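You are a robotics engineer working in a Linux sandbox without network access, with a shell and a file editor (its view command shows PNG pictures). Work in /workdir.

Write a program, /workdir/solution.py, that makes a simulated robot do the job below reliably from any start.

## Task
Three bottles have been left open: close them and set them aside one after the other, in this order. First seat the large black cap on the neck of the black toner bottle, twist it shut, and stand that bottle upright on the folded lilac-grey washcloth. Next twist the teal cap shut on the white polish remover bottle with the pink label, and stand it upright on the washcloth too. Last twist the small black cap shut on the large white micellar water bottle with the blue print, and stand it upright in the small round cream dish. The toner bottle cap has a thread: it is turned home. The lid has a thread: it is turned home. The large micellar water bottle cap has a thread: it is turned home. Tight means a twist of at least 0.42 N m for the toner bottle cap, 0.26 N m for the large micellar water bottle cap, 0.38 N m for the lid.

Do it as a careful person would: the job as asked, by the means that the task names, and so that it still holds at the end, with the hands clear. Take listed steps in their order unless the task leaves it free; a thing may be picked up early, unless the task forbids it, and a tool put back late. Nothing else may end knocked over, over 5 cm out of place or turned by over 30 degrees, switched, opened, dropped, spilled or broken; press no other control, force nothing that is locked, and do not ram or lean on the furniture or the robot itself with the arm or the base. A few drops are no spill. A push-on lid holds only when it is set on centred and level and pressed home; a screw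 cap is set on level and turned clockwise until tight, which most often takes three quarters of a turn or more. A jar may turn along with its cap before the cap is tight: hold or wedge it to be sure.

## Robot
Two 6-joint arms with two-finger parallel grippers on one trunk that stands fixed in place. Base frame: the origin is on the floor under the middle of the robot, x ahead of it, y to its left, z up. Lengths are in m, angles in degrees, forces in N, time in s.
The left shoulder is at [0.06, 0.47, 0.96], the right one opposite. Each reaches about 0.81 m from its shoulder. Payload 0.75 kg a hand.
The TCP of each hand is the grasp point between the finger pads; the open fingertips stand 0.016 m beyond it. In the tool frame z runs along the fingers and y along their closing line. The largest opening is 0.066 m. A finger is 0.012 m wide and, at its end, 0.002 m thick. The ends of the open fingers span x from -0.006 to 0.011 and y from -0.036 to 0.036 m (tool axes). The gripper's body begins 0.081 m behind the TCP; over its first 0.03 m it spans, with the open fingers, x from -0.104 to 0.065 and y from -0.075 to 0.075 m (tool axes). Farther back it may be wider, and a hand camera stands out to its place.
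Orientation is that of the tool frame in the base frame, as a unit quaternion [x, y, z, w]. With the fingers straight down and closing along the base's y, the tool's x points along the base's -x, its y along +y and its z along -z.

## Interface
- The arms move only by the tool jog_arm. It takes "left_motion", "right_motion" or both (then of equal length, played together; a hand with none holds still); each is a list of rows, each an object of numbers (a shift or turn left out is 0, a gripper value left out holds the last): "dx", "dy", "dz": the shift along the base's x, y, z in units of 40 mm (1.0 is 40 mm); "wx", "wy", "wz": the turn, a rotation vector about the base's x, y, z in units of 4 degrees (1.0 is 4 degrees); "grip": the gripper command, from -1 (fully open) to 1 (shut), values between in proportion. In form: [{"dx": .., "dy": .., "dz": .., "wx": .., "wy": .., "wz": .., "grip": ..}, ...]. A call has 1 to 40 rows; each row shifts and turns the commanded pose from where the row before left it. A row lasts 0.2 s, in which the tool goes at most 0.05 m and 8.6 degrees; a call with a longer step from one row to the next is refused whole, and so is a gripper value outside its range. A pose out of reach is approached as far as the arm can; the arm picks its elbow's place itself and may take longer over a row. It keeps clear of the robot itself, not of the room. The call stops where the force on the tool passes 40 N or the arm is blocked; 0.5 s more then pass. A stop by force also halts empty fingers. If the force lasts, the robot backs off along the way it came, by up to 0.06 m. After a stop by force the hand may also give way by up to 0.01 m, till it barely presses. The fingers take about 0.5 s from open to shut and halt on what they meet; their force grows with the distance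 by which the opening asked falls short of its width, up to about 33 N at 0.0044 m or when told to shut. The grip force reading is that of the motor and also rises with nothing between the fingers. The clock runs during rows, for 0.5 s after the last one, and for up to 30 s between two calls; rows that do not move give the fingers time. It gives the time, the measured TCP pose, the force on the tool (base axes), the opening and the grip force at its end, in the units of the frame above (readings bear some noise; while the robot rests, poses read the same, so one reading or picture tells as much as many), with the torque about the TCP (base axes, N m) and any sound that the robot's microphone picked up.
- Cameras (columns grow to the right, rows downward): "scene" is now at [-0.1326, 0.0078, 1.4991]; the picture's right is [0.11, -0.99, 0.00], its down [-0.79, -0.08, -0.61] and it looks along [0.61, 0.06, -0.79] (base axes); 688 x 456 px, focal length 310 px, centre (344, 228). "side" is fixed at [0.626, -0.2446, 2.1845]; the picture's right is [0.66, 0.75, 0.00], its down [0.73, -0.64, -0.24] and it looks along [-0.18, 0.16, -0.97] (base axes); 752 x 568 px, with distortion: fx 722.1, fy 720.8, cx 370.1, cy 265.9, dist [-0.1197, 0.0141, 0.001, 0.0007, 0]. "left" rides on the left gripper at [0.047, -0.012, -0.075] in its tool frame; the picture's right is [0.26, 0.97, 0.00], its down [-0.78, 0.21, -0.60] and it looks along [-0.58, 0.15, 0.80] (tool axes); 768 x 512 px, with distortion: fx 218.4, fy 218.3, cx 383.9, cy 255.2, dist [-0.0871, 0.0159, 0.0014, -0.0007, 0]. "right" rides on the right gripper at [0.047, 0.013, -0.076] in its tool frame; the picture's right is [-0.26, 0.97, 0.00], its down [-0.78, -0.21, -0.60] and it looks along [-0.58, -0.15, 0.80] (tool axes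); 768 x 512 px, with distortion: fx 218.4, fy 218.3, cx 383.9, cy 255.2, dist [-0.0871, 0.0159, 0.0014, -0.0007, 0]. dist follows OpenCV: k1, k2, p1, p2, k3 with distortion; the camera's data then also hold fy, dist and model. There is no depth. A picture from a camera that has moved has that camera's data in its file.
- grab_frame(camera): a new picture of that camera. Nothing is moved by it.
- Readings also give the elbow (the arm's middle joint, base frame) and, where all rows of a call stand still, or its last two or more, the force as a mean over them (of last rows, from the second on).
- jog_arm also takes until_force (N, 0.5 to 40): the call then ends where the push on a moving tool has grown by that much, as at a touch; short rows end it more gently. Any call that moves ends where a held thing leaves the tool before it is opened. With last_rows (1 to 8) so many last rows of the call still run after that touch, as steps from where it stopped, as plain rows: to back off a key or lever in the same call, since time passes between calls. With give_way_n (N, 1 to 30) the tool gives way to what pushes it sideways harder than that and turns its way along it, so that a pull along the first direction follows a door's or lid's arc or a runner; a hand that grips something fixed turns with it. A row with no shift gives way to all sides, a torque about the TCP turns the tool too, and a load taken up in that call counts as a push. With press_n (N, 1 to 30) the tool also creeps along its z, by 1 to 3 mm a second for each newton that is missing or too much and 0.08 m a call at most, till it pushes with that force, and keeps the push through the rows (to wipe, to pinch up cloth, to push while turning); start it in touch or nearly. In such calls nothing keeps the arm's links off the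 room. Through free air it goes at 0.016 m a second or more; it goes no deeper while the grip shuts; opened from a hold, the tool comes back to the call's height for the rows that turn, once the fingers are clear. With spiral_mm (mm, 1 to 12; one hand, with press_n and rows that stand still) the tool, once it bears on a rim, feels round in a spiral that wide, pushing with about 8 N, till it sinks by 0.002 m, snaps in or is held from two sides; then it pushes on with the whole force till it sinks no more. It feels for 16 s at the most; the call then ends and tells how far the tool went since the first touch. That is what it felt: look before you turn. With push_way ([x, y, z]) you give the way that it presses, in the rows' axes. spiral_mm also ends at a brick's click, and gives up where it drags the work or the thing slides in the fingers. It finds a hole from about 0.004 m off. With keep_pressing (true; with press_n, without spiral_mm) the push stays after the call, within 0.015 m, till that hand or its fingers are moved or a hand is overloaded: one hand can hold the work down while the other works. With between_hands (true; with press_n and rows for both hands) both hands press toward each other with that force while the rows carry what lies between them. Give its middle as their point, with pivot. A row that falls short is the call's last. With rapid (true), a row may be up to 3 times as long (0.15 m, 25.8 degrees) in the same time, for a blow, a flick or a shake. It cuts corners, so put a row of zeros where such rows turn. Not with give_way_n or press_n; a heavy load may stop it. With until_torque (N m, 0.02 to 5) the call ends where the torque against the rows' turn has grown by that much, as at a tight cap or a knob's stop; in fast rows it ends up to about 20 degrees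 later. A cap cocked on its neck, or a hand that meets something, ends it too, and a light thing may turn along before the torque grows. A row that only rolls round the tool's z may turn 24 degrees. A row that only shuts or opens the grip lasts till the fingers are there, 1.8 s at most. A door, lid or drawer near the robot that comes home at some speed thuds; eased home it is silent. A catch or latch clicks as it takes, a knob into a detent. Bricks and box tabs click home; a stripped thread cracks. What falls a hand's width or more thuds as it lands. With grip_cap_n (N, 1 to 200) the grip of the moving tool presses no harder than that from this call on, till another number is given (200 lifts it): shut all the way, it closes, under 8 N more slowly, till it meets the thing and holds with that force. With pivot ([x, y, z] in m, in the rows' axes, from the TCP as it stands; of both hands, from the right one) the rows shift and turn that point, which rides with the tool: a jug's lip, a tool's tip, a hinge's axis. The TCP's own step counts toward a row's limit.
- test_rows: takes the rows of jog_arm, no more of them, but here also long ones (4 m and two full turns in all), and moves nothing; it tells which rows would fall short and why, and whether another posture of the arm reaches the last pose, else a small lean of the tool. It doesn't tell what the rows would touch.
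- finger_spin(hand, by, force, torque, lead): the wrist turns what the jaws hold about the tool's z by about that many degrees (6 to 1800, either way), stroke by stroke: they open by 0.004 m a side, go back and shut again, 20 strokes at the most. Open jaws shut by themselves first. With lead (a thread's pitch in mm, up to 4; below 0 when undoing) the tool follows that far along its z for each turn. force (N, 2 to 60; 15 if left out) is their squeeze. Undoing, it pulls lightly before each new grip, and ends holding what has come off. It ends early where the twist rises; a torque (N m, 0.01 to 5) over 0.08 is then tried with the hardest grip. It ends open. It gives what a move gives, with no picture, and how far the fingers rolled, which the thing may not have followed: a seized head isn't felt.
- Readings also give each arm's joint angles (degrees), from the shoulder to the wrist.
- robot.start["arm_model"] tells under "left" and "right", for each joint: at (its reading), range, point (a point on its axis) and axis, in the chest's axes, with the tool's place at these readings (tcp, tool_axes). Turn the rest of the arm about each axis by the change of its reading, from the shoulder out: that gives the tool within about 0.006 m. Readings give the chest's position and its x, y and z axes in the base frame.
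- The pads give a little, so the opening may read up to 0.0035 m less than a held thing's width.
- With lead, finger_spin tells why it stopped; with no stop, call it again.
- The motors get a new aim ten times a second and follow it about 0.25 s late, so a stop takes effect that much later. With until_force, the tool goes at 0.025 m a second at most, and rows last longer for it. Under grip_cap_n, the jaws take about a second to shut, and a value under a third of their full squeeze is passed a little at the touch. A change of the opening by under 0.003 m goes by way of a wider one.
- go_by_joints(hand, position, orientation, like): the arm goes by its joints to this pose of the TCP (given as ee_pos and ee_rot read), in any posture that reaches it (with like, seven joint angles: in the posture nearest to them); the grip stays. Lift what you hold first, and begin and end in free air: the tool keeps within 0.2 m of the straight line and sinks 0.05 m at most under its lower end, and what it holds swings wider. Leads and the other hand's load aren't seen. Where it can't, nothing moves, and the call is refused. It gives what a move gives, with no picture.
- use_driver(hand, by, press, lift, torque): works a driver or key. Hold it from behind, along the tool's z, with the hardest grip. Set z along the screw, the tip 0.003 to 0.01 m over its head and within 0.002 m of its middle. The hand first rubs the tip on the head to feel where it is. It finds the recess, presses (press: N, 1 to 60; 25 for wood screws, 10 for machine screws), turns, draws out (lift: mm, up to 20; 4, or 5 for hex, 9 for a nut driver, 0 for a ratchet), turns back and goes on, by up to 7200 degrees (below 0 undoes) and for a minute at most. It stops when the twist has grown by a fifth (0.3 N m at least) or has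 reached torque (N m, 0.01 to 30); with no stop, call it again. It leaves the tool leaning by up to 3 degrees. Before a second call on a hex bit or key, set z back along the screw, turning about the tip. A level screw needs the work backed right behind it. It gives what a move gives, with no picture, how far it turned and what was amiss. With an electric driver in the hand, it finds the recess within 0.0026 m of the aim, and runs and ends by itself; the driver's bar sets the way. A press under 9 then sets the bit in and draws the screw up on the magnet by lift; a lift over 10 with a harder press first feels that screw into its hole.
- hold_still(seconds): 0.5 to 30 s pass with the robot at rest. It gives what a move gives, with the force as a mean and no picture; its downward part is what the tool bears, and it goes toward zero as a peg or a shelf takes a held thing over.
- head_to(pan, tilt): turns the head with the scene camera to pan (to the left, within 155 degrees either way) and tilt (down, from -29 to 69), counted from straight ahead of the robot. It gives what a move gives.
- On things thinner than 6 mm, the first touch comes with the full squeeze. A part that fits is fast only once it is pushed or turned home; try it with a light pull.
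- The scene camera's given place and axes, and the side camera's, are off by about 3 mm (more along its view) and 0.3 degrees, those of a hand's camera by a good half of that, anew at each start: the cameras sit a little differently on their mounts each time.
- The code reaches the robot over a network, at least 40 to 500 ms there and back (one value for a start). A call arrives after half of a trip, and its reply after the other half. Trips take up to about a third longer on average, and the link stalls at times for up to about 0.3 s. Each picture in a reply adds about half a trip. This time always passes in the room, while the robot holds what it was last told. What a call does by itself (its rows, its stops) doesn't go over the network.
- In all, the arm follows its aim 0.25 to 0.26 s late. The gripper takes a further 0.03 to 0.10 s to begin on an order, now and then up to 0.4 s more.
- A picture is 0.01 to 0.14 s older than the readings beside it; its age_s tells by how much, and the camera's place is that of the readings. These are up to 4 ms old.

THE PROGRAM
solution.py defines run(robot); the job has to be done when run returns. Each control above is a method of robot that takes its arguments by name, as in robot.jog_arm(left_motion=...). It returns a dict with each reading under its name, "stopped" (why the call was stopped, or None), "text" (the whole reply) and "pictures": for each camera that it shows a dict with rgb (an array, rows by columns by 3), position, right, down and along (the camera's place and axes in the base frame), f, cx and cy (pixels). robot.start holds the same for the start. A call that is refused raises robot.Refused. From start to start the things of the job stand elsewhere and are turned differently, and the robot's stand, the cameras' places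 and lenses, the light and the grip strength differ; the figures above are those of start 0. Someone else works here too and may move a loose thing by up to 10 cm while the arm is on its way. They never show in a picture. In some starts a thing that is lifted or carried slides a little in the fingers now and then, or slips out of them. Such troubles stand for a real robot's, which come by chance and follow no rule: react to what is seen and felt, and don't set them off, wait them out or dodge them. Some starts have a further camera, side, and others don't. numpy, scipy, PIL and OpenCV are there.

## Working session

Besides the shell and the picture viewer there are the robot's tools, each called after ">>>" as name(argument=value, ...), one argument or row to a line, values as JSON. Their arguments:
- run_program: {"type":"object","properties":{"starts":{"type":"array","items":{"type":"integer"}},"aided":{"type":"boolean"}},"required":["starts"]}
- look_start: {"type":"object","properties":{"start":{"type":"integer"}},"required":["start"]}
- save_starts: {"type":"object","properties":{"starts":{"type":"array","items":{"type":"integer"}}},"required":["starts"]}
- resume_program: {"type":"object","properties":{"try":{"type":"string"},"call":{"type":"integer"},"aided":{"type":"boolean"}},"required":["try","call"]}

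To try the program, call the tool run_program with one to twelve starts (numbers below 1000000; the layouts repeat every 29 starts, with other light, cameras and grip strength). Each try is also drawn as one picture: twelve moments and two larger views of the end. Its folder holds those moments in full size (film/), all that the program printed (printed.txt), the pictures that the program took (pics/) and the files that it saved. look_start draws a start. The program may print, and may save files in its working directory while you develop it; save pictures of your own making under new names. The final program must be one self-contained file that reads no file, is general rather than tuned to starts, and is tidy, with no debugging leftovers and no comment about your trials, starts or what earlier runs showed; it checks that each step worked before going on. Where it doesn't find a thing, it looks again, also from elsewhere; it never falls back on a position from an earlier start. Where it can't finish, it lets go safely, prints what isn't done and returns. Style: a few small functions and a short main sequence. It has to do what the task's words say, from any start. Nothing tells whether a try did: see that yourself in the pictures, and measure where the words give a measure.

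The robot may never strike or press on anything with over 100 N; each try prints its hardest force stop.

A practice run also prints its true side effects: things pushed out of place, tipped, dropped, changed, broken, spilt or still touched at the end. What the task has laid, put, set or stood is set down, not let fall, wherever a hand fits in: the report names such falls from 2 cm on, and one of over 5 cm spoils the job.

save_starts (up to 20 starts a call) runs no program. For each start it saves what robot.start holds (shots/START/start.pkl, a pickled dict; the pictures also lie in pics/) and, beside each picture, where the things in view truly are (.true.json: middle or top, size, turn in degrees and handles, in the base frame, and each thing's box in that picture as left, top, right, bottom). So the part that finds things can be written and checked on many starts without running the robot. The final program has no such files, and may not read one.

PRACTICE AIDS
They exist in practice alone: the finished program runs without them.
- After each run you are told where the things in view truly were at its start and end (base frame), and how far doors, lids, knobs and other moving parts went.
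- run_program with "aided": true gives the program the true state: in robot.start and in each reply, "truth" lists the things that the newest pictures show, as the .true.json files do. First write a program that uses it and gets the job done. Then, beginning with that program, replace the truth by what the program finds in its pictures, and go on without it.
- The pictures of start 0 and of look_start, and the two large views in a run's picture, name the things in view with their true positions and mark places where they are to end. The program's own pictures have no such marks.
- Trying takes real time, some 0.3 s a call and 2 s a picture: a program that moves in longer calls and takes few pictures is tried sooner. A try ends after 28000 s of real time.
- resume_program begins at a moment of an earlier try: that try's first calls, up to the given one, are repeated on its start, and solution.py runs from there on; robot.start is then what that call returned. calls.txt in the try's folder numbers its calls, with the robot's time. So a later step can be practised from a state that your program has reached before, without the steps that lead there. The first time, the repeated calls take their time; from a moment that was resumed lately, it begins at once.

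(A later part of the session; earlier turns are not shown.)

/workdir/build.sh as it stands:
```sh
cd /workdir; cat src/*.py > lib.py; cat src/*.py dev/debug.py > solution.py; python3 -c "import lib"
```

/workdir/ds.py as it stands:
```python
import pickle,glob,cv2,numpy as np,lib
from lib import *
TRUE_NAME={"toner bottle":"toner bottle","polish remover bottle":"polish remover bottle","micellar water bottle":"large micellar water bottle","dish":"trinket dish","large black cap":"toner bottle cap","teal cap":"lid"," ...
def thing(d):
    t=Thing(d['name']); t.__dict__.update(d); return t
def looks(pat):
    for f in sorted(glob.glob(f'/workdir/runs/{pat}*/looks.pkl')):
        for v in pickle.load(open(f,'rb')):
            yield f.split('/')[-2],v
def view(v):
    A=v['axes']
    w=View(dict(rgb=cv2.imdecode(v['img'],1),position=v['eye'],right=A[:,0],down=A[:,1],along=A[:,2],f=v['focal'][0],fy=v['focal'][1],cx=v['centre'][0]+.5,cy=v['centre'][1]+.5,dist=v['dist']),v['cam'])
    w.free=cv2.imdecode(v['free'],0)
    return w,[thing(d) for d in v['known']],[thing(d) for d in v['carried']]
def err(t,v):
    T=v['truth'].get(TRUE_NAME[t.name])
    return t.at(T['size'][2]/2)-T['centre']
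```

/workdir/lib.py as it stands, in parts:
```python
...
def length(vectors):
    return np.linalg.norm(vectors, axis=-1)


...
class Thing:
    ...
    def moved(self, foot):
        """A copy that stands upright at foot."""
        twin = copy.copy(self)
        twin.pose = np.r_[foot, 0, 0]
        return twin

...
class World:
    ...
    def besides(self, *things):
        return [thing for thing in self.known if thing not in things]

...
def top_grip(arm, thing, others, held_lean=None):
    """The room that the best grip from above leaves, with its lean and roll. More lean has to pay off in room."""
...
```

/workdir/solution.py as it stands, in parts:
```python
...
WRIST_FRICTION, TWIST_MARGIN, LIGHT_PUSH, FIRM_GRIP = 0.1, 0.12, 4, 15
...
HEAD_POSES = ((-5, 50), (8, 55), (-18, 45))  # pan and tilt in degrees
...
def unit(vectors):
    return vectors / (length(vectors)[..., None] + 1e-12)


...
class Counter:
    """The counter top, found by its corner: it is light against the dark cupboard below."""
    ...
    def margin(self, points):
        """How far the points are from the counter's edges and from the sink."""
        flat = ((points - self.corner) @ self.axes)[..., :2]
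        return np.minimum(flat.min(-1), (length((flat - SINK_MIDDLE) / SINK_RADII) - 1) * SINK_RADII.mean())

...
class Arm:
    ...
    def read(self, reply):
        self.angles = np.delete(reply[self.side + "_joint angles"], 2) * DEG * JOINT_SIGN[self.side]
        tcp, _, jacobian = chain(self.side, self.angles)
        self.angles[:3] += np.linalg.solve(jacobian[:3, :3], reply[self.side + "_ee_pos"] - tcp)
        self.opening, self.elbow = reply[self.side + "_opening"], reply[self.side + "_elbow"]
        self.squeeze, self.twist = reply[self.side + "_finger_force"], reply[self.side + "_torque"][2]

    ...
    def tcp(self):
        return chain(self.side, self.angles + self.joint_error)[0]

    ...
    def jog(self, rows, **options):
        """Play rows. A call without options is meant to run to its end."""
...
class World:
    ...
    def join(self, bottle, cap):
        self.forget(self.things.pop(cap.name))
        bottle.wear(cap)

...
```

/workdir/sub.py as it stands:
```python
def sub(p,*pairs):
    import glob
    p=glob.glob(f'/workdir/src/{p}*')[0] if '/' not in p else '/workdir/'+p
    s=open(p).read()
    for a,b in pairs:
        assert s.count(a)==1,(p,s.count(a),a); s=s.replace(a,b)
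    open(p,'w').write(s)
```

```bash
cat /tmp/bash_jobs.1000/f83e6f791f92/stdout
```

```text
   29 mk0.txt
   60 mx0.txt
   60 mx1.txt
   30 mx2.txt
  179 total
1283 15s (0.005, 'right', 'sma', 'settle') lar(L0,18) l447^40 tea(L12,6) r33^40 WAY mic(L0,18) r180^40!0 [Trouble: there is no room for the polish remover bottle] [Not done: the polish remover bottle is not closed] [Not done: the micellar water bottle is not c
1533 23s (0.002, 'right', 'dis', 'settle') ton(L0,18) r61^40 lar(L0,10) l413^40 pol(L0,18) r165^40 tea(L0,12) l350^60 mic(L0,18) r275^40 sma(L0,5) l152^60
1622 10s (0.001, 'right', 'dis', 'settle') <sma[-0.019  0.09 ]> ton(L0,18) r14^40 lar(L0,18) l420^60 pol(L0,18) r51^40 tea(L0,17) l314^60 sma(L12,4) r34^40 mic(L0,18) r124^40 sma(L0,18) l128^60
mk0.txt:0
mx0.txt:4
mx1.txt:3
mx2.txt:0
0 15s (0.018, 'right', 'mic', 'clasp') lar(L0,18) l428^60 pol(L0,18) r130^40 tea(L0,18) l340^60 mic(L0,18) r217^40 sma(L0,18) l152^60
1 19s (0.011, 'right', 'dis', 'settle') ton(L0,18) r54^40 lar(L0,17) l434^40 pol(L12,18) r184^40 tea(L0,11) l326^40 mic(L0,18) r288^40 sma(L0,11) l155^60
2 20s (0.012, 'right', 'tea', 'settle') lar(L0,14) l420^40 pol(L0,18) r96^40 tea(L0,16) l356^40 mic(L0,18) r180^40 sma(L0,18) l180^60
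3 15s (0.018, 'right', 'mic', 'clasp') ton(L0,18) r18^40 lar(L0,18) l436^40!5 pol(L12,18) r93^40 tea(L0,18) l340^40!3 mic(L0,18) r189^40 sma(L0,18) l185^60
4 18s (0.015, 'left', 'dis', 'carry') ton(L0,18) r20^40 lar(L0,18) l435^40 pol(L0,18) r105^40 tea(L0,16) l339^40 mic(L0,18) r171^40 sma(L0,18) l194^60
5 12s (0.008, 'right', 'mic', 'fetch_cap') lar(L0,15) l445^60 pol(L12,18) r87^40 tea(L0,12) l326^60 mic(L0,18) r132^40 sma(L0,8) l170^60
6 13s (0.018, 'right', 'mic', 'clasp') lar(L0,18) l452^60 pol(L0,18) r130^40 tea(L0,18) l340^60 mic(L0,18) r218^40 sma(L0,18) l154^60
7 17s (0.012, 'right', 'ton', 'settle') lar(L0,12) l436^60 pol(L0,18) r135^40 tea(L0,18) l335^60 mic(L0,18) r182^40 sma(L0,18) l157^60
8 11s (0.015, 'left', 'dis', 'carry') lar(L0,18) l447^40 pol(L12,18) r115^40 tea(L0,18) l340^60 mic(L0,18) r147^40 sma(L0,18) l167^60
9 16s (0.018, 'right', 'mic', 'clasp') lar(L0,18) l455^60 pol(L0,18) r117^40 tea(L0,18) l340^60 mic(L0,18) r186^40 sma(L0,18) l166^60
10 20s (0.011, 'right', 'mic', 'fetch_cap') lar(L0,18) l438^40!5 pol(L0,18) r124^40 tea(L0,17) l339^40!13 mic(L0,18) r223^40 sma(L0,11) l172^60
11 22s (0.007, 'right', 'mic', 'settle') ton(L0,18) r10^40 lar(L0,11) l433^40 pol(L0,18) r145^40 tea(L0,12) l350^40 mic(L0,18) r234^40 sma(L0,8) l164^60
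12 18s (0.008, 'right', 'mic', 'clasp') ton(L0,18) r21^40 lar(L0,17) l434^60 pol(L12,18) r92^40 tea(L0,10) l326^40 mic(L0,18) r246^40 sma(L0,8) l153^60
13 11s (0.012, 'left', 'pol', 'settle') lar(L0,17) l439^60 pol(L12,18) r82^40 tea(L0,17) l352^60 mic(L24,18) r182^40 sma(L0,13) l164^60
14 23s (0.011, 'right', 'ton', 'settle') ton(L0,18) r22^40 lar(L0,11) l433^60 pol(L0,18) r97^40 tea(L0,12) l350^60 mic(L0,18) r238^40 sma(L0,15) l171^60
15 14s (0.014, 'right', 'tea', 'settle') lar(L0,16) l433^60 pol(L12,18) r75^40 tea(L0,18) l328^60 mic(L0,18) r152^40 sma(L0,18) l188^60
16 11s (0.013, 'right', 'mic', 'settle') lar(L0,18) l451^60 pol(L12,18) r87^40 tea(L0,17) l352^60 mic(L12,18) r136^40 sma(L0,13) l169^60
17 10s (0.018, 'right', 'tea', 'settle') lar(L0,18) l431^60 pol(L12,18) r97^40 tea(L0,18) l358^60 mic(L0,18) r91^40 sma(L0,18) l166^60
18 14s (0.015, 'left', 'dis', 'carry') lar(L0,18) l437^60 pol(L12,18) r78^40 tea(L0,16) l340^40 mic(L0,18) r157^40 sma(L0,18) l199^60
19 7s (0.017, 'right', 'mic', 'settle') ton(L0,18) r30^40 lar(L0,18) l437^60 pol(L24,18) r78^40 tea(L0,18) l343^60 mic(L24,18) r163^40 sma(L0,17) l183^60
20 9s (0.013, 'right', 'ton', 'fetch_cap') lar(L0,14) l442^60 pol(L0,18) r69^40 tea(L0,18) l361^60 mic(L0,18) r86^40 sma(L0,18) l203^60
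21 14s (0.014, 'right', 'tea', 'settle') lar(L0,16) l422^40 pol(L12,18) r118^40 tea(L0,18) l340^40 mic(L0,18) r198^40 sma(L0,18) l194^60
22 20s (0.011, 'left', 'dis', 'settle') lar(L0,14) l419^60 pol(L0,18) r65^40 tea(L0,14) l317^40!13 mic(L0,18) r113^40 sma(L0,14) l160^60
23 11s (0.015, 'right', 'ton', 'settle') lar(L0,15) l436^60 pol(L0,18) r63^40 tea(L0,18) l328^60 mic(L0,18) r170^40 sma(L0,18) l173^60
24 17s (0.015, 'right', 'mic', 'settle') ton(L0,18) r38^40 lar(L0,17) l434^40!4 pol(L0,18) r150^40 tea(L0,16) l352^60 mic(L0,18) r302^40 sma(L0,15) l172^60
25 8s (0.005, 'right', 'sma', 'settle') lar(L0,18) l446^60 tea(L12,6) r33^40 pol(L24,18) r73^40 tea(L0,17) l348^40!3 sma(L12,18) r24^40 mic(L0,18) r157^40 sma(L0,18) l213^60
26 16s (0.016, 'left', 'dis', 'carry') ton(L0,18) r25^40 lar(L0,18) l436^40 pol(L12,17) r113^40 tea(L0,18) l350^40 mic(L0,18) r155^40 sma(L0,18) l196^60
27 8s (0.007, 'right', 'ton', 'settle') ton(L0,18) r19^40 lar(L0,7) l433^60 pol(L12,18) r37^40 tea(L0,18) l343^40!13 mic(L0,18) r118^40 sma(L0,17) l174^60
28 12s (0.011, 'left', 'pol', 'settle') lar(L0,18) l435^60 pol(L0,18) r55^40 tea(L0,18) l263^60 mic(L0,18) r176^40 sma(L0,13) l121^60
```

```bash
cd /workdir && python3 - <<'E'
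from sub import sub
sub('60',('''    """Where a neighbour leaves room to grip a thing. Half the usual room will do, so that it stays near."""''','''    """Where a neighbour leaves room to grip a thing. A short way counts as room, to keep it off the place of work."""'''),
 ('''        return 2 * min(top_grip(right, moved, world.besides(neighbour), lean)[0],
                       top_grip(right, thing, world.besides(thing, neighbour) + [moved])[0])
''','''        left = min(top_grip(right, moved, world.besides(neighbour), lean)[0],
                   top_grip(right, thing, world.besides(thing, neighbour) + [moved])[0])
        return 2 * left - length(moved.foot - neighbour.foot) / 4
'''))
E
sh build.sh; export OMP_NUM_THREADS=1 OPENBLAS_NUM_THREADS=1; L=$(grep -h WAY mx0.txt mx1.txt | cut -d' ' -f1); (for s in 1002 1032 1041 1105 1133 ; do python3 mock.py $s $s | cut -c1-250; done) & (for s in $L; do python3 mock.py $s $s | cut -c1-250; done); wait
```

```text
1248 9s (0.012, 'right', 'mic', 'settle') lar(L0,18) l448^60 WAY mic(L12,18) r26^40 pol(L24,13) r121^40 tea(L0,18) l343^60 mic(L12,18) r180^40 sma(L0,17) l168^60
1002 14s (0.011, 'right', 'mic', 'settle') lar(L0,18) l440^40 WAY mic(L0,18) r16^40 pol(L12,11) r97^40 tea(L0,18) l361^60 mic(L0,18) r120^40 sma(L0,18) l163^60
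1270 28s (0.008, 'right', 'mic', 'fetch_cap') ton(L0,18) r42^40!12 lar(L0,13) l424^60 WAY mic(L0,18) r20^40 pol(L12,12) r141^40 tea(L0,16) l352^60 mic(L0,18) r180^40 sma(L0,8) l152^60
1032 28s (0.007, 'right', 'dis', 'settle') ton(L0,18) r75^40 lar(L0,17) l434^40 WAY mic(L0,18) r27^40 pol(L24,13) r173^40 tea(L0,15) l308^40 mic(L0,18) r250^40 sma(L0,8) l153^60
1278 14s (0.01, 'right', 'pol', 'settle') lar(L0,18) l459^60 WAY mic(L12,10) r19^40 pol(L12,11) r119^40 tea(L0,18) l343^60 mic(L12,18) r200^40 sma(L0,17) l188^60
1041 11s (0.005, 'right', 'sma', 'settle') lar(L0,11) l440^60 tea(L12,6) r33^40 WAY mic(L12,13) r23^40 pol(L24,16) r88^40 tea(L0,17) l369^60 sma(L12,18) r24^40 mic(L12,18) r133^40 sma(L0,18) l203^60
1105 11s (0.015, 'right', 'mic', 'settle') lar(L0,18) l445^60 WAY mic(L12,18) r21^40 pol(L24,16) r91^40 tea(L0,18) l343^60 mic(L12,18) r141^40 sma(L0,17) l188^60
1283 13s (0.005, 'right', 'sma', 'settle') lar(L0,18) l447^40 tea(L12,6) r33^40 WAY mic(L0,18) r10^40 pol(L12,7) r48^40 tea(L0,17) l369^40 sma(L12,18) r24^40 mic(L0,18) r130^40 sma(L0,18) l227^60
1541 11s (0.013, 'right', 'mic', 'settle') ton(L0,18) r18^40 lar(L0,18) l439^60 WAY mic(L12,18) r14^40 pol(L24,14) r65^40 tea(L0,18) l343^40 mic(L0,18) r120^40 sma(L0,17) l187^60
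1133 13s (0.004, 'right', 'pol', 'settle') lar(L0,18) l436^40!4 WAY mic(L12,4) r36^40 pol(L24,18) r123^40 tea(L0,18) l343^40!2 mic(L12,18) r211^40 sma(L0,17) l185^60
1542 24s (0.008, 'right', 'mic', 'fetch_cap') lar(L0,13) l452^40!12 WAY mic(L0,17) r19^40 pol(L12,11) r118^40 tea(L0,10) l326^40!13 mic(L0,18) r150^40 sma(L0,8) l170^60
1557 27s (0.008, 'right', 'mic', 'fetch_cap') ton(L0,18) r43^40 lar(L0,17) l434^60 WAY mic(L0,18) r23^40 pol(L12,14) r133^40 tea(L0,16) l352^60 mic(L0,18) r171^40 sma(L0,8) l149^60
```

```bash
cd /workdir && sh build.sh && cat >> solution.py <<'E'

_run2=run
def run(robot):
    global HEAD_POSES,hindrance,waiting_place
    k=1+int(abs(robot.start['right_ee_pos'][0])*1e4)%2; HEAD_POSES=HEAD_POSES[k:]+HEAD_POSES[:k]; print('head',HEAD_POSES[0])
    once=[]; h0=hindrance; w0=waiting_place
    def hindrance(w,t):
        if t.name.startswith('pol') and not once: once.append(1); return w.things['micellar water bottle']
        return h0(w,t)
    def waiting_place(w,n,t):
        p=w0(w,n,t); p=n.foot+0.02*unit(n.foot-t.foot); print('way',p); return p
    _run2(robot)
E
```

```text
(no output)
```

>>> run_program(
  starts=[45,42,61,54],
  aided=true,
)

```text
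start 45: the program ran to its end; ended at 595 s after 356 calls; force stops 0; side effects: none; picture: runs/033_start45/film.png
truly, at the start (base frame, m): toner bottle middle [0.419, -0.15, 0.898], turned 113.0 degrees; washcloth middle [0.66, 0.177, 0.825], its own corners [[0.724, 0.322, 0.823], [0.509, 0.142, 0.823], [0.512, 0.136, 0.829], [0.726, 0.316, 0.829]], 53% lying open; polish remover bottle middle [0.508, -0.127, 0.886], turned -164.0 degrees; large micellar water bottle middle [0.566, -0.231, 0.887], turned 49.0 degrees; trinket dish middle [0.537, -0.002, 0.837], turned 93.0 degrees; toner bottle cap middle [0.375, -0.078, 0.84], turned -135.0 degrees; lid middle [0.417, -0.035, 0.829], turned -135.0 degrees; large micellar water bottle cap middle [0.467, -0.071, 0.829], turned -135.0 degrees
truly, at the end (base frame, m): toner bottle middle [0.707, 0.205, 0.906], turned 146.0 degrees; washcloth middle [0.66, 0.177, 0.825], its own corners [[0.724, 0.322, 0.823], [0.509, 0.142, 0.823], [0.512, 0.136, 0.829], [0.726, 0.316, 0.829]], 52% lying open; polish remover bottle middle [0.646, 0.153, 0.895], turned -131.0 degrees; large micellar water bottle middle [0.54, -0.005, 0.892], turned 76.0 degrees; trinket dish middle [0.537, -0.002, 0.837], turned 93.0 degrees; toner bottle cap middle [0.707, 0.205, 0.99], turned 106.0 degrees; lid middle [0.645, 0.153, 0.956], turned 29.0 degrees
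truly, parts that move: door knob turns from 0 (shut) to 50 (open) degrees: -0 at the start, -0 to -0 on the way, -0 at the end; cold tap turns from 0 (shut) to 120 (open) degrees: 0 at the start, 0 to 0 on the way, 0 at the end; latch bolt slides from 0 (shut) to 13 (open) mm: -0 at the start, -0 to -0 on the way, -0 at the end; hot tap turns from 0 (shut) to 120 (open) degrees: 0 at the start, 0 to 0 on the way, 0 at the end; floss box lid turns from 0 (shut) to 110 (open) degrees: -0 at the start, -0 to -0 on the way, -0 at the end
head (8, 55)
way [ 0.5773 -0.2492  0.82  ]

start 42: the program ran to its end; ended at 646 s after 403 calls; force stops 0; side effects: none; picture: runs/033_start42/film.png
truly, at the start (base frame, m): toner bottle middle [0.43, -0.143, 0.898], turned -128.0 degrees; washcloth middle [0.66, 0.177, 0.825], its own corners [[0.724, 0.322, 0.823], [0.509, 0.142, 0.823], [0.512, 0.136, 0.829], [0.726, 0.316, 0.829]], 53% lying open; polish remover bottle middle [0.503, -0.12, 0.886], turned -112.0 degrees; large micellar water bottle middle [0.595, -0.268, 0.887], turned 89.0 degrees; trinket dish middle [0.53, -0.004, 0.837], turned -139.0 degrees; toner bottle cap middle [0.375, -0.078, 0.84], turned -135.0 degrees; lid middle [0.417, -0.035, 0.829], turned -135.0 degrees; large micellar water bottle cap middle [0.467, -0.071, 0.829], turned -135.0 degrees
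truly, at the end (base frame, m): toner bottle middle [0.707, 0.211, 0.906], turned -93.0 degrees; washcloth middle [0.66, 0.177, 0.825], its own corners [[0.724, 0.322, 0.823], [0.51, 0.142, 0.823], [0.512, 0.136, 0.829], [0.726, 0.316, 0.829]], 53% lying open; polish remover bottle middle [0.641, 0.155, 0.895], turned -80.0 degrees; large micellar water bottle middle [0.529, -0.003, 0.892], turned 112.0 degrees; trinket dish middle [0.53, -0.004, 0.837], turned -139.0 degrees; toner bottle cap middle [0.707, 0.212, 0.99], turned 98.0 degrees; lid middle [0.641, 0.154, 0.956], turned 26.0 degrees
truly, parts that move: door knob turns from 0 (shut) to 50 (open) degrees: -0 at the start, -0 to -0 on the way, -0 at the end; cold tap turns from 0 (shut) to 120 (open) degrees: 0 at the start, 0 to 0 on the way, 0 at the end; latch bolt slides from 0 (shut) to 13 (open) mm: -0 at the start, -0 to -0 on the way, -0 at the end; hot tap turns from 0 (shut) to 120 (open) degrees: 0 at the start, 0 to 0 on the way, 0 at the end; floss box lid turns from 0 (shut) to 110 (open) degrees: -0 at the start, -0 to -0 on the way, -0 at the end
head (8, 55)
way [ 0.6066 -0.2844  0.82  ]
Trouble: the left hand has no firm hold of the polish remover bottle
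Trouble: the right hand has no firm hold of the micellar water bottle

start 61: the program ran to its end; ended at 764 s after 429 calls; force stops 0; side effects: none; picture: runs/033_start61/film.png
truly, at the start (base frame, m): toner bottle middle [0.351, -0.132, 0.898], turned -162.0 degrees; washcloth middle [0.589, 0.177, 0.825], its own corners [[0.654, 0.322, 0.823], [0.438, 0.142, 0.823], [0.441, 0.136, 0.829], [0.656, 0.316, 0.829]], 53% lying open; polish remover bottle middle [0.485, -0.14, 0.886], turned -108.0 degrees; large micellar water bottle middle [0.527, -0.291, 0.887], turned -171.0 degrees; trinket dish middle [0.435, 0.022, 0.837], turned -84.0 degrees; toner bottle cap middle [0.304, -0.078, 0.84], turned -135.0 degrees; lid middle [0.346, -0.035, 0.829], turned -135.0 degrees; large micellar water bottle cap middle [0.396, -0.071, 0.829], turned -135.0 degrees; door knob middle [0.57, -0.591, 0.977], turned to -0.0 degrees (shut 0.0, open 50.0)
truly, at the end (base frame, m): toner bottle middle [0.633, 0.207, 0.906], turned -117.0 degrees; washcloth middle [0.59, 0.177, 0.825], its own corners [[0.654, 0.322, 0.823], [0.439, 0.142, 0.823], [0.441, 0.136, 0.829], [0.656, 0.316, 0.829]], 52% lying open; polish remover bottle middle [0.57, 0.15, 0.895], turned -68.0 degrees; large micellar water bottle middle [0.436, 0.023, 0.892], turned -138.0 degrees; trinket dish middle [0.435, 0.022, 0.837], turned -84.0 degrees; toner bottle cap middle [0.632, 0.209, 0.99], turned 115.0 degrees; lid middle [0.569, 0.15, 0.956], turned -151.0 degrees; door knob middle [0.57, -0.591, 0.977], turned to -0.0 degrees (shut 0.0, open 50.0); large micellar water bottle cap middle [0.436, 0.023, 0.954], turned 115.0 degrees
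truly, parts that move: door knob turns from 0 (shut) to 50 (open) degrees: -0 at the start, -0 to -0 on the way, -0 at the end; cold tap turns from 0 (shut) to 120 (open) degrees: 0 at the start, 0 to 0 on the way, 0 at the end; hot tap turns from 0 (shut) to 120 (open) degrees: 0 at the start, 0 to 0 on the way, 0 at the end; floss box lid turns from 0 (shut) to 110 (open) degrees: -0 at the start, -0 to -0 on the way, -0 at the end
head (8, 55)
Trouble: the right hand has no firm hold of the toner bottle
Trouble: the large black cap has slipped
way [ 0.5373 -0.3061  0.8201]

start 54: the program ran to its end; ended at 587 s after 376 calls; force stops 0; side effects: none; picture: runs/033_start54/film.png
truly, at the start (base frame, m): toner bottle middle [0.397, -0.107, 0.898], turned 4.0 degrees; washcloth middle [0.589, 0.247, 0.825], its own corners [[0.654, 0.393, 0.823], [0.438, 0.213, 0.823], [0.441, 0.207, 0.829], [0.656, 0.386, 0.829]], 53% lying open; polish remover bottle middle [0.484, -0.074, 0.886], turned 78.0 degrees; large micellar water bottle middle [0.534, -0.238, 0.887], turned -87.0 degrees; trinket dish middle [0.436, 0.091, 0.837], turned -35.0 degrees; toner bottle cap middle [0.304, -0.007, 0.84], turned -135.0 degrees; lid middle [0.346, 0.035, 0.829], turned -135.0 degrees; large micellar water bottle cap middle [0.396, 0.0, 0.829], turned -135.0 degrees
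truly, at the end (base frame, m): toner bottle middle [0.638, 0.281, 0.906], turned 43.0 degrees; washcloth middle [0.589, 0.247, 0.825], its own corners [[0.654, 0.393, 0.823], [0.439, 0.213, 0.823], [0.441, 0.207, 0.829], [0.656, 0.386, 0.829]], 52% lying open; polish remover bottle middle [0.582, 0.227, 0.895], turned 111.0 degrees; large micellar water bottle middle [0.439, 0.09, 0.892], turned -58.0 degrees; trinket dish middle [0.436, 0.091, 0.837], turned -35.0 degrees; toner bottle cap middle [0.638, 0.281, 0.99], turned 141.0 degrees; lid middle [0.582, 0.228, 0.956], turned 130.0 degrees; door knob middle [0.57, -0.52, 0.977], turned to -0.0 degrees (shut 0.0, open 50.0); large micellar water bottle cap middle [0.439, 0.09, 0.954], turned 97.0 degrees; room door middle [0.344, -0.746, 1.029], turned to 0.0 degrees (shut 0.0, open 92.0)
truly, parts that move: door knob turns from 0 (shut) to 50 (open) degrees: -0 at the start, -0 to -0 on the way, -0 at the end; room door turns from 0 (shut) to 92 (open) degrees: 0 at the start, 0 to 0 on the way, 0 at the end; cold tap turns from 0 (shut) to 120 (open) degrees: 0 at the start, 0 to 0 on the way, 0 at the end; hot tap turns from 0 (shut) to 120 (open) degrees: 0 at the start, 0 to 0 on the way, 0 at the end; floss box lid turns from 0 (shut) to 110 (open) degrees: -0 at the start, -0 to -0 on the way, -0 at the end; latch bolt slides from 0 (shut) to 13 (open) mm: -0 at the start, -0 to -0 on the way, -0 at the end
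head (-18, 45)
way [ 0.5402 -0.2573  0.82  ]
```

```bash
cd /workdir && python3 r.py 033; grep -n -B12 -A45 '!! seat' runs/033_start61/log.txt | grep -v 'miss' | sed -E 's/ +/ /g; s/ T \[[^]]*\]//; s/ q \[[^]]*\]//' | cut -c1-200 | head -50
```

```text
033_start42 [+] 104>111 n4 T0.66 g33 | [+] 106>130 n8 T0.64 g31 | [S+] 105>113 n4 T0.50 g33 
     !! work_on #207 the left hand has no firm hold of the polish remover bottle
     !! work_on #284 the right hand has no firm hold of the micellar water bottle
033_start45 [+] 101>117 n6 T0.73 g33 | [S+] 103>118 n6 T0.64 g33 | [+] 108>116 n4 T0.55 g33 
033_start54 [+] 104>112 n4 T0.65 g32 | [S+] 103>111 n4 T0.62 g33 | [S+] 104>113 n4 T0.52 g33 
033_start61 [+] 104>108 n3 T0.65 g33 | [+] 105>125 n7 T0.67 g31 | [+] 109>113 n3 T0.54 g29 
     !! work_on #28 the right hand has no firm hold of the toner bottle
      HELD large black cap False 0.11 [ 0.8 0.2 33.8] [-0.005 -0.007 -1. ] foot [ 0.3526 -0.1356 0.9916] err[3.5 2.6 4.6] yaw -29 tilt 5 z[0.984, 1.029]
     !! work_on #76 the large black cap has slipped
      HELD large black cap False 0.19 [ 0.8 0.2 33.8] [-0.005 -0.007 -1. ] foot [ 0.3534 -0.1353 1.0051] err[3.4 2.8 5.1] yaw -29 tilt 5 z[0.998, 1.042]
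167-#71 139s L3g p [0.3328, -0.1475, 0.912] F [5.4, -12.6, -2.6] o 0.042 33.1
168-#72 140s L2 p [0.3329, -0.1475, 0.9121] F [1.0, 0.6, 0.1] o 0.042 33.6
170-<< hold #72 | ton [ 0.3523 -0.135 0.82 ] err[ 4.3 3. -0. ] yaw -159 tilt 1 z[0.82, 0.976]
171->> seat #72 toner bottle large black cap
172-#73 142s R3 p [0.3281, -0.1484, 1.0292] F [2.2, 2.6, 7.1] o 0.037 33.1
174-#74 LOOK right shift [ 0. -0.2 -0. ] [-0.1 0. 0. ] dis=0.98 sma=0.89 ton=0.62 [-0.6 -0. -0.3 2.5 -0.6 0.6] [-0.5 2. 0. ]
175-#75 144s R4 p [0.353, -0.1406, 1.0243] F [-13.4, -14.8, -8.4] o 0.037 33.5
177-#76 LOOK right shift [ 0.1 0. -0.3] [-0. -0. 0.] dis=0.98 sma=0.85 ton=0.50 [-0.5 -0. -0.3 2.4 -0.6 0.6] [-0.5 2. 0. ]
178- HELD large black cap False 0.11 [ 0.8 0.2 33.8] [-0.005 -0.007 -1. ] foot [ 0.3526 -0.1356 0.9916] err[3.5 2.6 4.6] yaw -29 tilt 5 z[0.984, 1.029]
179:!! seat #76 the large black cap has slipped
180-!! close #76 the large black cap has slipped
181-!! work_on #76 the large black cap has slipped
182->> free_hands #76
183-#77 146s R2 p [0.3531, -0.1407, 1.0362] F [-11.3, -12.7, -8.9] o 0.037 33.0
185->> put_away #77 toner bottle
186->> let_go #77 toner bottle
187-#78 147s L2 p [0.3325, -0.1476, 0.9122] F [1.1, 0.8, -0.4] o 0.0418 33.0
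189-#79 149s L4g p [0.3328, -0.1474, 0.9119] F [-0.9, 0.6, -3.4] o 0.0659 0.1
190-#80 151s L4 p [0.3065, -0.0963, 0.925] F [6.5, -14.8, -7.2] o 0.0659 0.1
192-#81 152s L1 p [0.3063, -0.0946, 0.9321] F [5.8, -14.0, -9.0] o 0.0659 0.0
194-#82 154s L8 p [0.244, 0.0418, 0.9377] F [5.5, -10.2, -7.3] o 0.0659 0.1
196-<< let_go #82 | ton [ 0.352 -0.1352 0.82 ] err[ 3. 2. -0.] yaw -159 tilt 0 z[0.82, 0.976]
197-<< put_away #82 | ton [ 0.352 -0.1352 0.82 ] err[ 3. 2. -0.] yaw -159 tilt 0 z[0.82, 0.976]
198-#83 158s L13 p [0.5024, 0.4564, 1.0207] F [-11.1, -1.0, -0.8] o 0.0659 0.0
200->> put_away #83 large black cap
201-#84 LOOK right shift [-0.1 -0.1 0. ] [-0. 0. 0.] dis=0.98 tea=0.95 sma=0.93 ton=0.48 [-0.6 -0. -0.3 2.4 -0.6 0.6] [-0.5 2. 0. ]
202- HELD large black cap False 0.19 [ 0.8 0.2 33.8] [-0.005 -0.007 -1. ] foot [ 0.3534 -0.1353 1.0051] err[3.4 2.8 5.1] yaw -29 tilt 5 z[0.998, 1.042]
203->> free_place #84 large black cap
204-<< free_place #84 [ 0.3034 -0.0707 0.82 ] | lar [ 0.3534 -0.1353 1.0051] err[3.4 2.8 5.1] yaw -29 tilt 5 z[0.998, 1.042]
205->> carry #84 large black cap
206->> route #84 large black cap
207-<< route #84 [[ 0.3534 -0.1353 1.02 ] [ 0.3284 -0.103 1.02 ] [ 0.3034 -0.0707 1.02 ]] | lar [ 0.3534 -0.1353 1.0051] err[3.4 2.8 5.1] yaw -29 tilt 5 z[0.998, 1.042]
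208-#85 164s R2 p [0.3541, -0.1399, 1.0491] F [-11.2, -12.2, -9.8] o 0.037 32.7
210-#86 LOOK right shift [-0. 0. 0.] [ 0. 0. -0.] dis=0.97 tea=0.90 sma=0.94 pol=0.82 ton=0.62 [-0.6 -0. -0.2 2.5 -0.6 0.6] [-0.5 2. 0. ]
211- HELD large black cap True 0.60 [ 2.2 -0.6 39.5] [-0.062 0.001 -0.998] foot [ 0.3547 -0.1338 1.0108] err[ 3.5 2.9 -1.2] yaw -29 tilt 5 z[1.009, 1.054]
212-#87 166s R1 p [0.3522, -0.141, 1.0603] F [-0.8, -0.6, -9.1] o 0.037 32.7
214-#88 LOOK right shift [-0. 0. 0.] [ 0. -0. 0.] dis=0.96 tea=0.87 sma=0.95 pol=0.85 ton=0.58 [-0.6 -0. -0.2 2.5 -0.6 0.6] [-0.5 2. 0. ]
215- HELD large black cap True 0.74 [ 2.9 0. 39.2] [-0.082 -0.011 -0.997] foot [ 0.3536 -0.1354 1.0223] err[ 3.9 3.4 -1.7] yaw -29 tilt 5 z[1.021, 1.066]
216-#89 170s R9 p [0.3274, -0.108, 1.061] F [-12.5, -19.2, -11.2] o 0.037 33.5
218-#90 LOOK right shift [-0.4 0.2 0.3] [ 0. -0. -0.] dis=0.93 tea=0.95 sma=0.97 pol=0.87 ton=0.74 [-0.5 -0. -0.3 2.5 -0.6 0.7] [-0.5 2. 0. ]
219- HELD large black cap True 0.92 [ 3. -0.1 39.4] [-0.109 -0.024 -0.994] foot [ 0.328 -0.1047 1.0232] err[3.4 2.9 0.1] yaw -83 tilt 5 z[1.021, 1.066]
220-#91 173s R9 p [0.3028, -0.0724, 1.0618] F [-11.8, -22.2, -10.6] o 0.037 32.6
222-#92 LOOK right shift [-0.2 -0.1 0. ] [-0. 0. -0.] dis=0.77 sma=0.97 pol=0.71 ton=0.74 [-0.5 -0. -0.3 2.4 -0.5 0.7] [-0.5 2. 0. ]
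223- HELD large black cap True 0.90 [ 2.5 -0.2 39.3] [-0.121 -0.011 -0.993] foot [ 0.3004 -0.0704 1.0242] err[3.7 3. 0. ] yaw -137 tilt 5 z[1.022, 1.066]
224-<< carry #92 | lar [ 0.3004 -0.0704 1.0242] err[3.7 3. 0. ] yaw -137 tilt 5 z[1.022, 1.066]
```

```bash
cd /workdir && cat > final.sh <<'E'
cd /workdir; python3 - <<'P'
import glob
open('solution.py','w').write(''.join(open(f).read() for f in sorted(glob.glob('src/*.py'))).rstrip('\n')+'\n')
P
E
sh final.sh; python3 - <<'E'
import ast,re,collections
s=open('/workdir/solution.py').read(); t=ast.parse(s)
words=collections.Counter(re.findall(r'[A-Za-z_]\w*',s))
names=set()
for n in ast.walk(t):
    if isinstance(n,(ast.FunctionDef,ast.ClassDef)): names.add(n.name)
    if isinstance(n,ast.Name) and isinstance(n.ctx,ast.Store): names.add(n.id)
    if isinstance(n,ast.Attribute) and isinstance(n.ctx,ast.Store): names.add(n.attr)
print('unused',[n for n in names if words[n]<2])
print('lines',s.count('\n'),'long',[(i+1,len(l)) for i,l in enumerate(s.split('\n')) if len(l)>126])
print('big',sorted([(n.end_lineno-n.lineno+1,n.name) for n in ast.walk(t) if isinstance(n,ast.FunctionDef)])[-5:])
for m in re.finditer(r'[^\n]\n\n?(def|class) |\n\n\n\n',s): print('spacing',s[:m.start()].count('\n')+1)
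E
grep -n -i 'truth\|debug\|open(\|pickle\|imwrite\|print(\|trial\|TODO' solution.py; grep -n '#' solution.py | cut -c1-170
```

```text
unused []
lines 1285 long [(69, 127), (645, 133), (662, 130), (1009, 133)]
big [(18, 'search'), (18, 'work_place'), (19, 'inspect'), (24, 'update'), (26, 'outline')]
1275:        print("Trouble:", trouble)
1285:        print(f"Not done: the {bottle} is", "not closed" if cap in world.things else "closed, but was not seen at its place")
18:# Bottle, cap, twist, and the spot where the bottle ends: so far along the washcloth from its middle, or the dish.
25:SINK_MIDDLE, SINK_RADII = np.array([0.275, 0.402]), np.array([0.165, 0.252])  # from the counter's corner
28:HOME_DEPTH = 0.0135  # how far a tight cap reaches down over the neck
30:# In mm: the side profile as (radius, height), the radius of the opening in the top, the height of a grip
31:# from above, and rings (colour, radius, height) on which the thing shows a colour.
48:STANDING = np.array([0.01, 0.01, 1e-4, 1e-3, 1e-3])  # how unsure the pose of a thing on the counter is
50:UNSEEN = 0.35  # how much of any colour a hidden pixel is taken to show
57:WRIST_REACH = (0.87, 1.07), (0.588, 0.565)  # at these heights of the TCP; an arm that is stretched further moves badly
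60:# How far a joint's command runs ahead of the joint while its angle grows or shrinks.
66:HEAD_POSES = ((-5, 50), (8, 55), (-18, 45))  # pan and tilt in degrees
68:# Rounds of places from which the right hand looks: along the counter's two edges, and the roll in degrees.
71:EASY_REACH, FULL_REACH = 0.7, 0.765  # of the left hand as it points outward
```

```bash
cd /workdir && python3 - <<'E'
import glob,re,collections,numpy as np
res=collections.defaultdict(list)
for d in sorted(sum((glob.glob(f'runs/{r}*') for r in ('029','030','032','033')),[])):
    ins=False; done=set()
    for l in open(d+'/log.txt'):
        if l.startswith('<< stand'): done.add(l.split('| ')[1][:3])
        if l.startswith('>> survey'): ins=True; M=collections.defaultdict(list)
        if ins and 'LOOK' in l:
            for k,v in re.findall(r'(\w{3})=([\d.]+)',l): M[k].append((float(v),l.split()[2][0]))
        if ins and l[3:9]=='survey' and not l.startswith('>>'):
            ins=False
            for k in done|({'dis'} if done else set()): res[k].append((max(M[k]+[(0,'')])[0],d[5:],M[k]))
for k,v in res.items():
    v.sort(); print(k,len(v),np.percentile([x[0] for x in v],[5,25,50]).round(2)); [print('   ',x) for x in v[:4]]
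E
```

```text
dis 128 [0.84 0.87 0.9 ]
    (0.19, '029_start104', [(0.14, 's'), (0.19, 'r'), (0.19, 'r'), (0.16, 'r')])
    (0.82, '032_start124', [(0.61, 's'), (0.81, 'r'), (0.82, 'r'), (0.8, 'r')])
    (0.82, '032_start124', [(0.72, 's'), (0.81, 'r'), (0.8, 'r'), (0.82, 'r')])
    (0.83, '032_start124', [(0.69, 's'), (0.83, 'r'), (0.78, 'r'), (0.82, 'r')])
ton 128 [0.77 0.79 0.8 ]
    (0.76, '030_start113', [(0.76, 's'), (0.72, 'r'), (0.69, 'r')])
    (0.76, '030_start118', [(0.74, 's'), (0.73, 'r'), (0.76, 'r')])
    (0.76, '032_start129', [(0.76, 's'), (0.73, 'r'), (0.67, 'r')])
    (0.76, '033_start42', [(0.76, 's'), (0.57, 'r'), (0.68, 'r')])
pol 81 [0.66 0.71 0.74]
    (0.62, '033_start42', [(0.62, 's'), (0.61, 'r'), (0.6, 'r'), (0.61, 'r')])
    (0.65, '032_start129', [(0.64, 's'), (0.65, 'r'), (0.65, 'r'), (0.61, 'r')])
    (0.65, '033_start42', [(0.64, 's'), (0.63, 'r'), (0.65, 'r'), (0.56, 'r')])
    (0.66, '030_start113', [(0.56, 's'), (0.64, 'r'), (0.66, 'r')])
mic 39 [0.74 0.77 0.78]
    (0.73, '030_start114', [(0.72, 's'), (0.73, 'r'), (0.72, 'r')])
    (0.74, '030_start110', [(0.7, 's'), (0.74, 'r'), (0.7, 'r'), (0.69, 'r')])
    (0.74, '030_start117', [(0.73, 's'), (0.72, 'r'), (0.74, 'r')])
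    (0.75, '030_start119', [(0.73, 's'), (0.75, 'r'), (0.67, 'r'), (0.75, 'r')])
```

```bash
cd /workdir && python3 - <<'E'
from sub import sub
sub('10',('''VIEWPOINTS = (((0.08, 0.06, 0), (0.19, 0.06, -20), (0.27, 0.06, 10)), ((0.33''','''VIEWPOINTS = (((0.08, 0.06, 0), (0.19, 0.06, -20), (0.27, 0.06, 10)),
              ((0.33'''))
sub('40',('''        self.jog([{"dx": shift[0] / 0.04 / 12, "dy": shift[1] / 0.04 / 12}] * 12, press_n=LIGHT_PUSH, push_way=[0, 0, -1], **options)
''','''        rows = [{"dx": shift[0] / 0.04 / 12, "dy": shift[1] / 0.04 / 12}] * 12
        self.jog(rows, press_n=LIGHT_PUSH, push_way=[0, 0, -1], **options)
'''),('''        self.read(self.robot.go_by_joints(
            hand=self.side, position=tcp.tolist(), orientation=Rotation.from_matrix(axes).as_quat().tolist(), like=like.tolist()))
''','''        orientation = Rotation.from_matrix(axes).as_quat().tolist()
        self.read(self.robot.go_by_joints(hand=self.side, position=tcp.tolist(), orientation=orientation, like=like.tolist()))
'''))
sub('60',('''            cost = length(np.diff(corners, axis=0)).sum() + 4 * lift - 2 * min(world.counter.margin(thing.foot + shifts).min(), 0.03)
''','''            margin = min(world.counter.margin(thing.foot + shifts).min(), 0.03)
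            cost = length(np.diff(corners, axis=0)).sum() + 4 * lift - 2 * margin
'''))
E
sh build.sh; sh final.sh; python3 -c "import solution"; tail -12 solution.py; md5sum solution.py
```

```text
    except (Trouble, world.robot.Refused) as trouble:
        print("Trouble:", trouble)


def run(robot):
    world, steps = World(robot), list(JOB)
    for _ in range(ROUNDS):
        if steps:
            attempt(next_round, world, steps)
    attempt(free_hands, world)
    for bottle, cap, *_ in steps:
        print(f"Not done: the {bottle} is", "not closed" if cap in world.things else "closed, but was not seen at its place")
02a58314373671c502685bf4a37e65dd  solution.py
```

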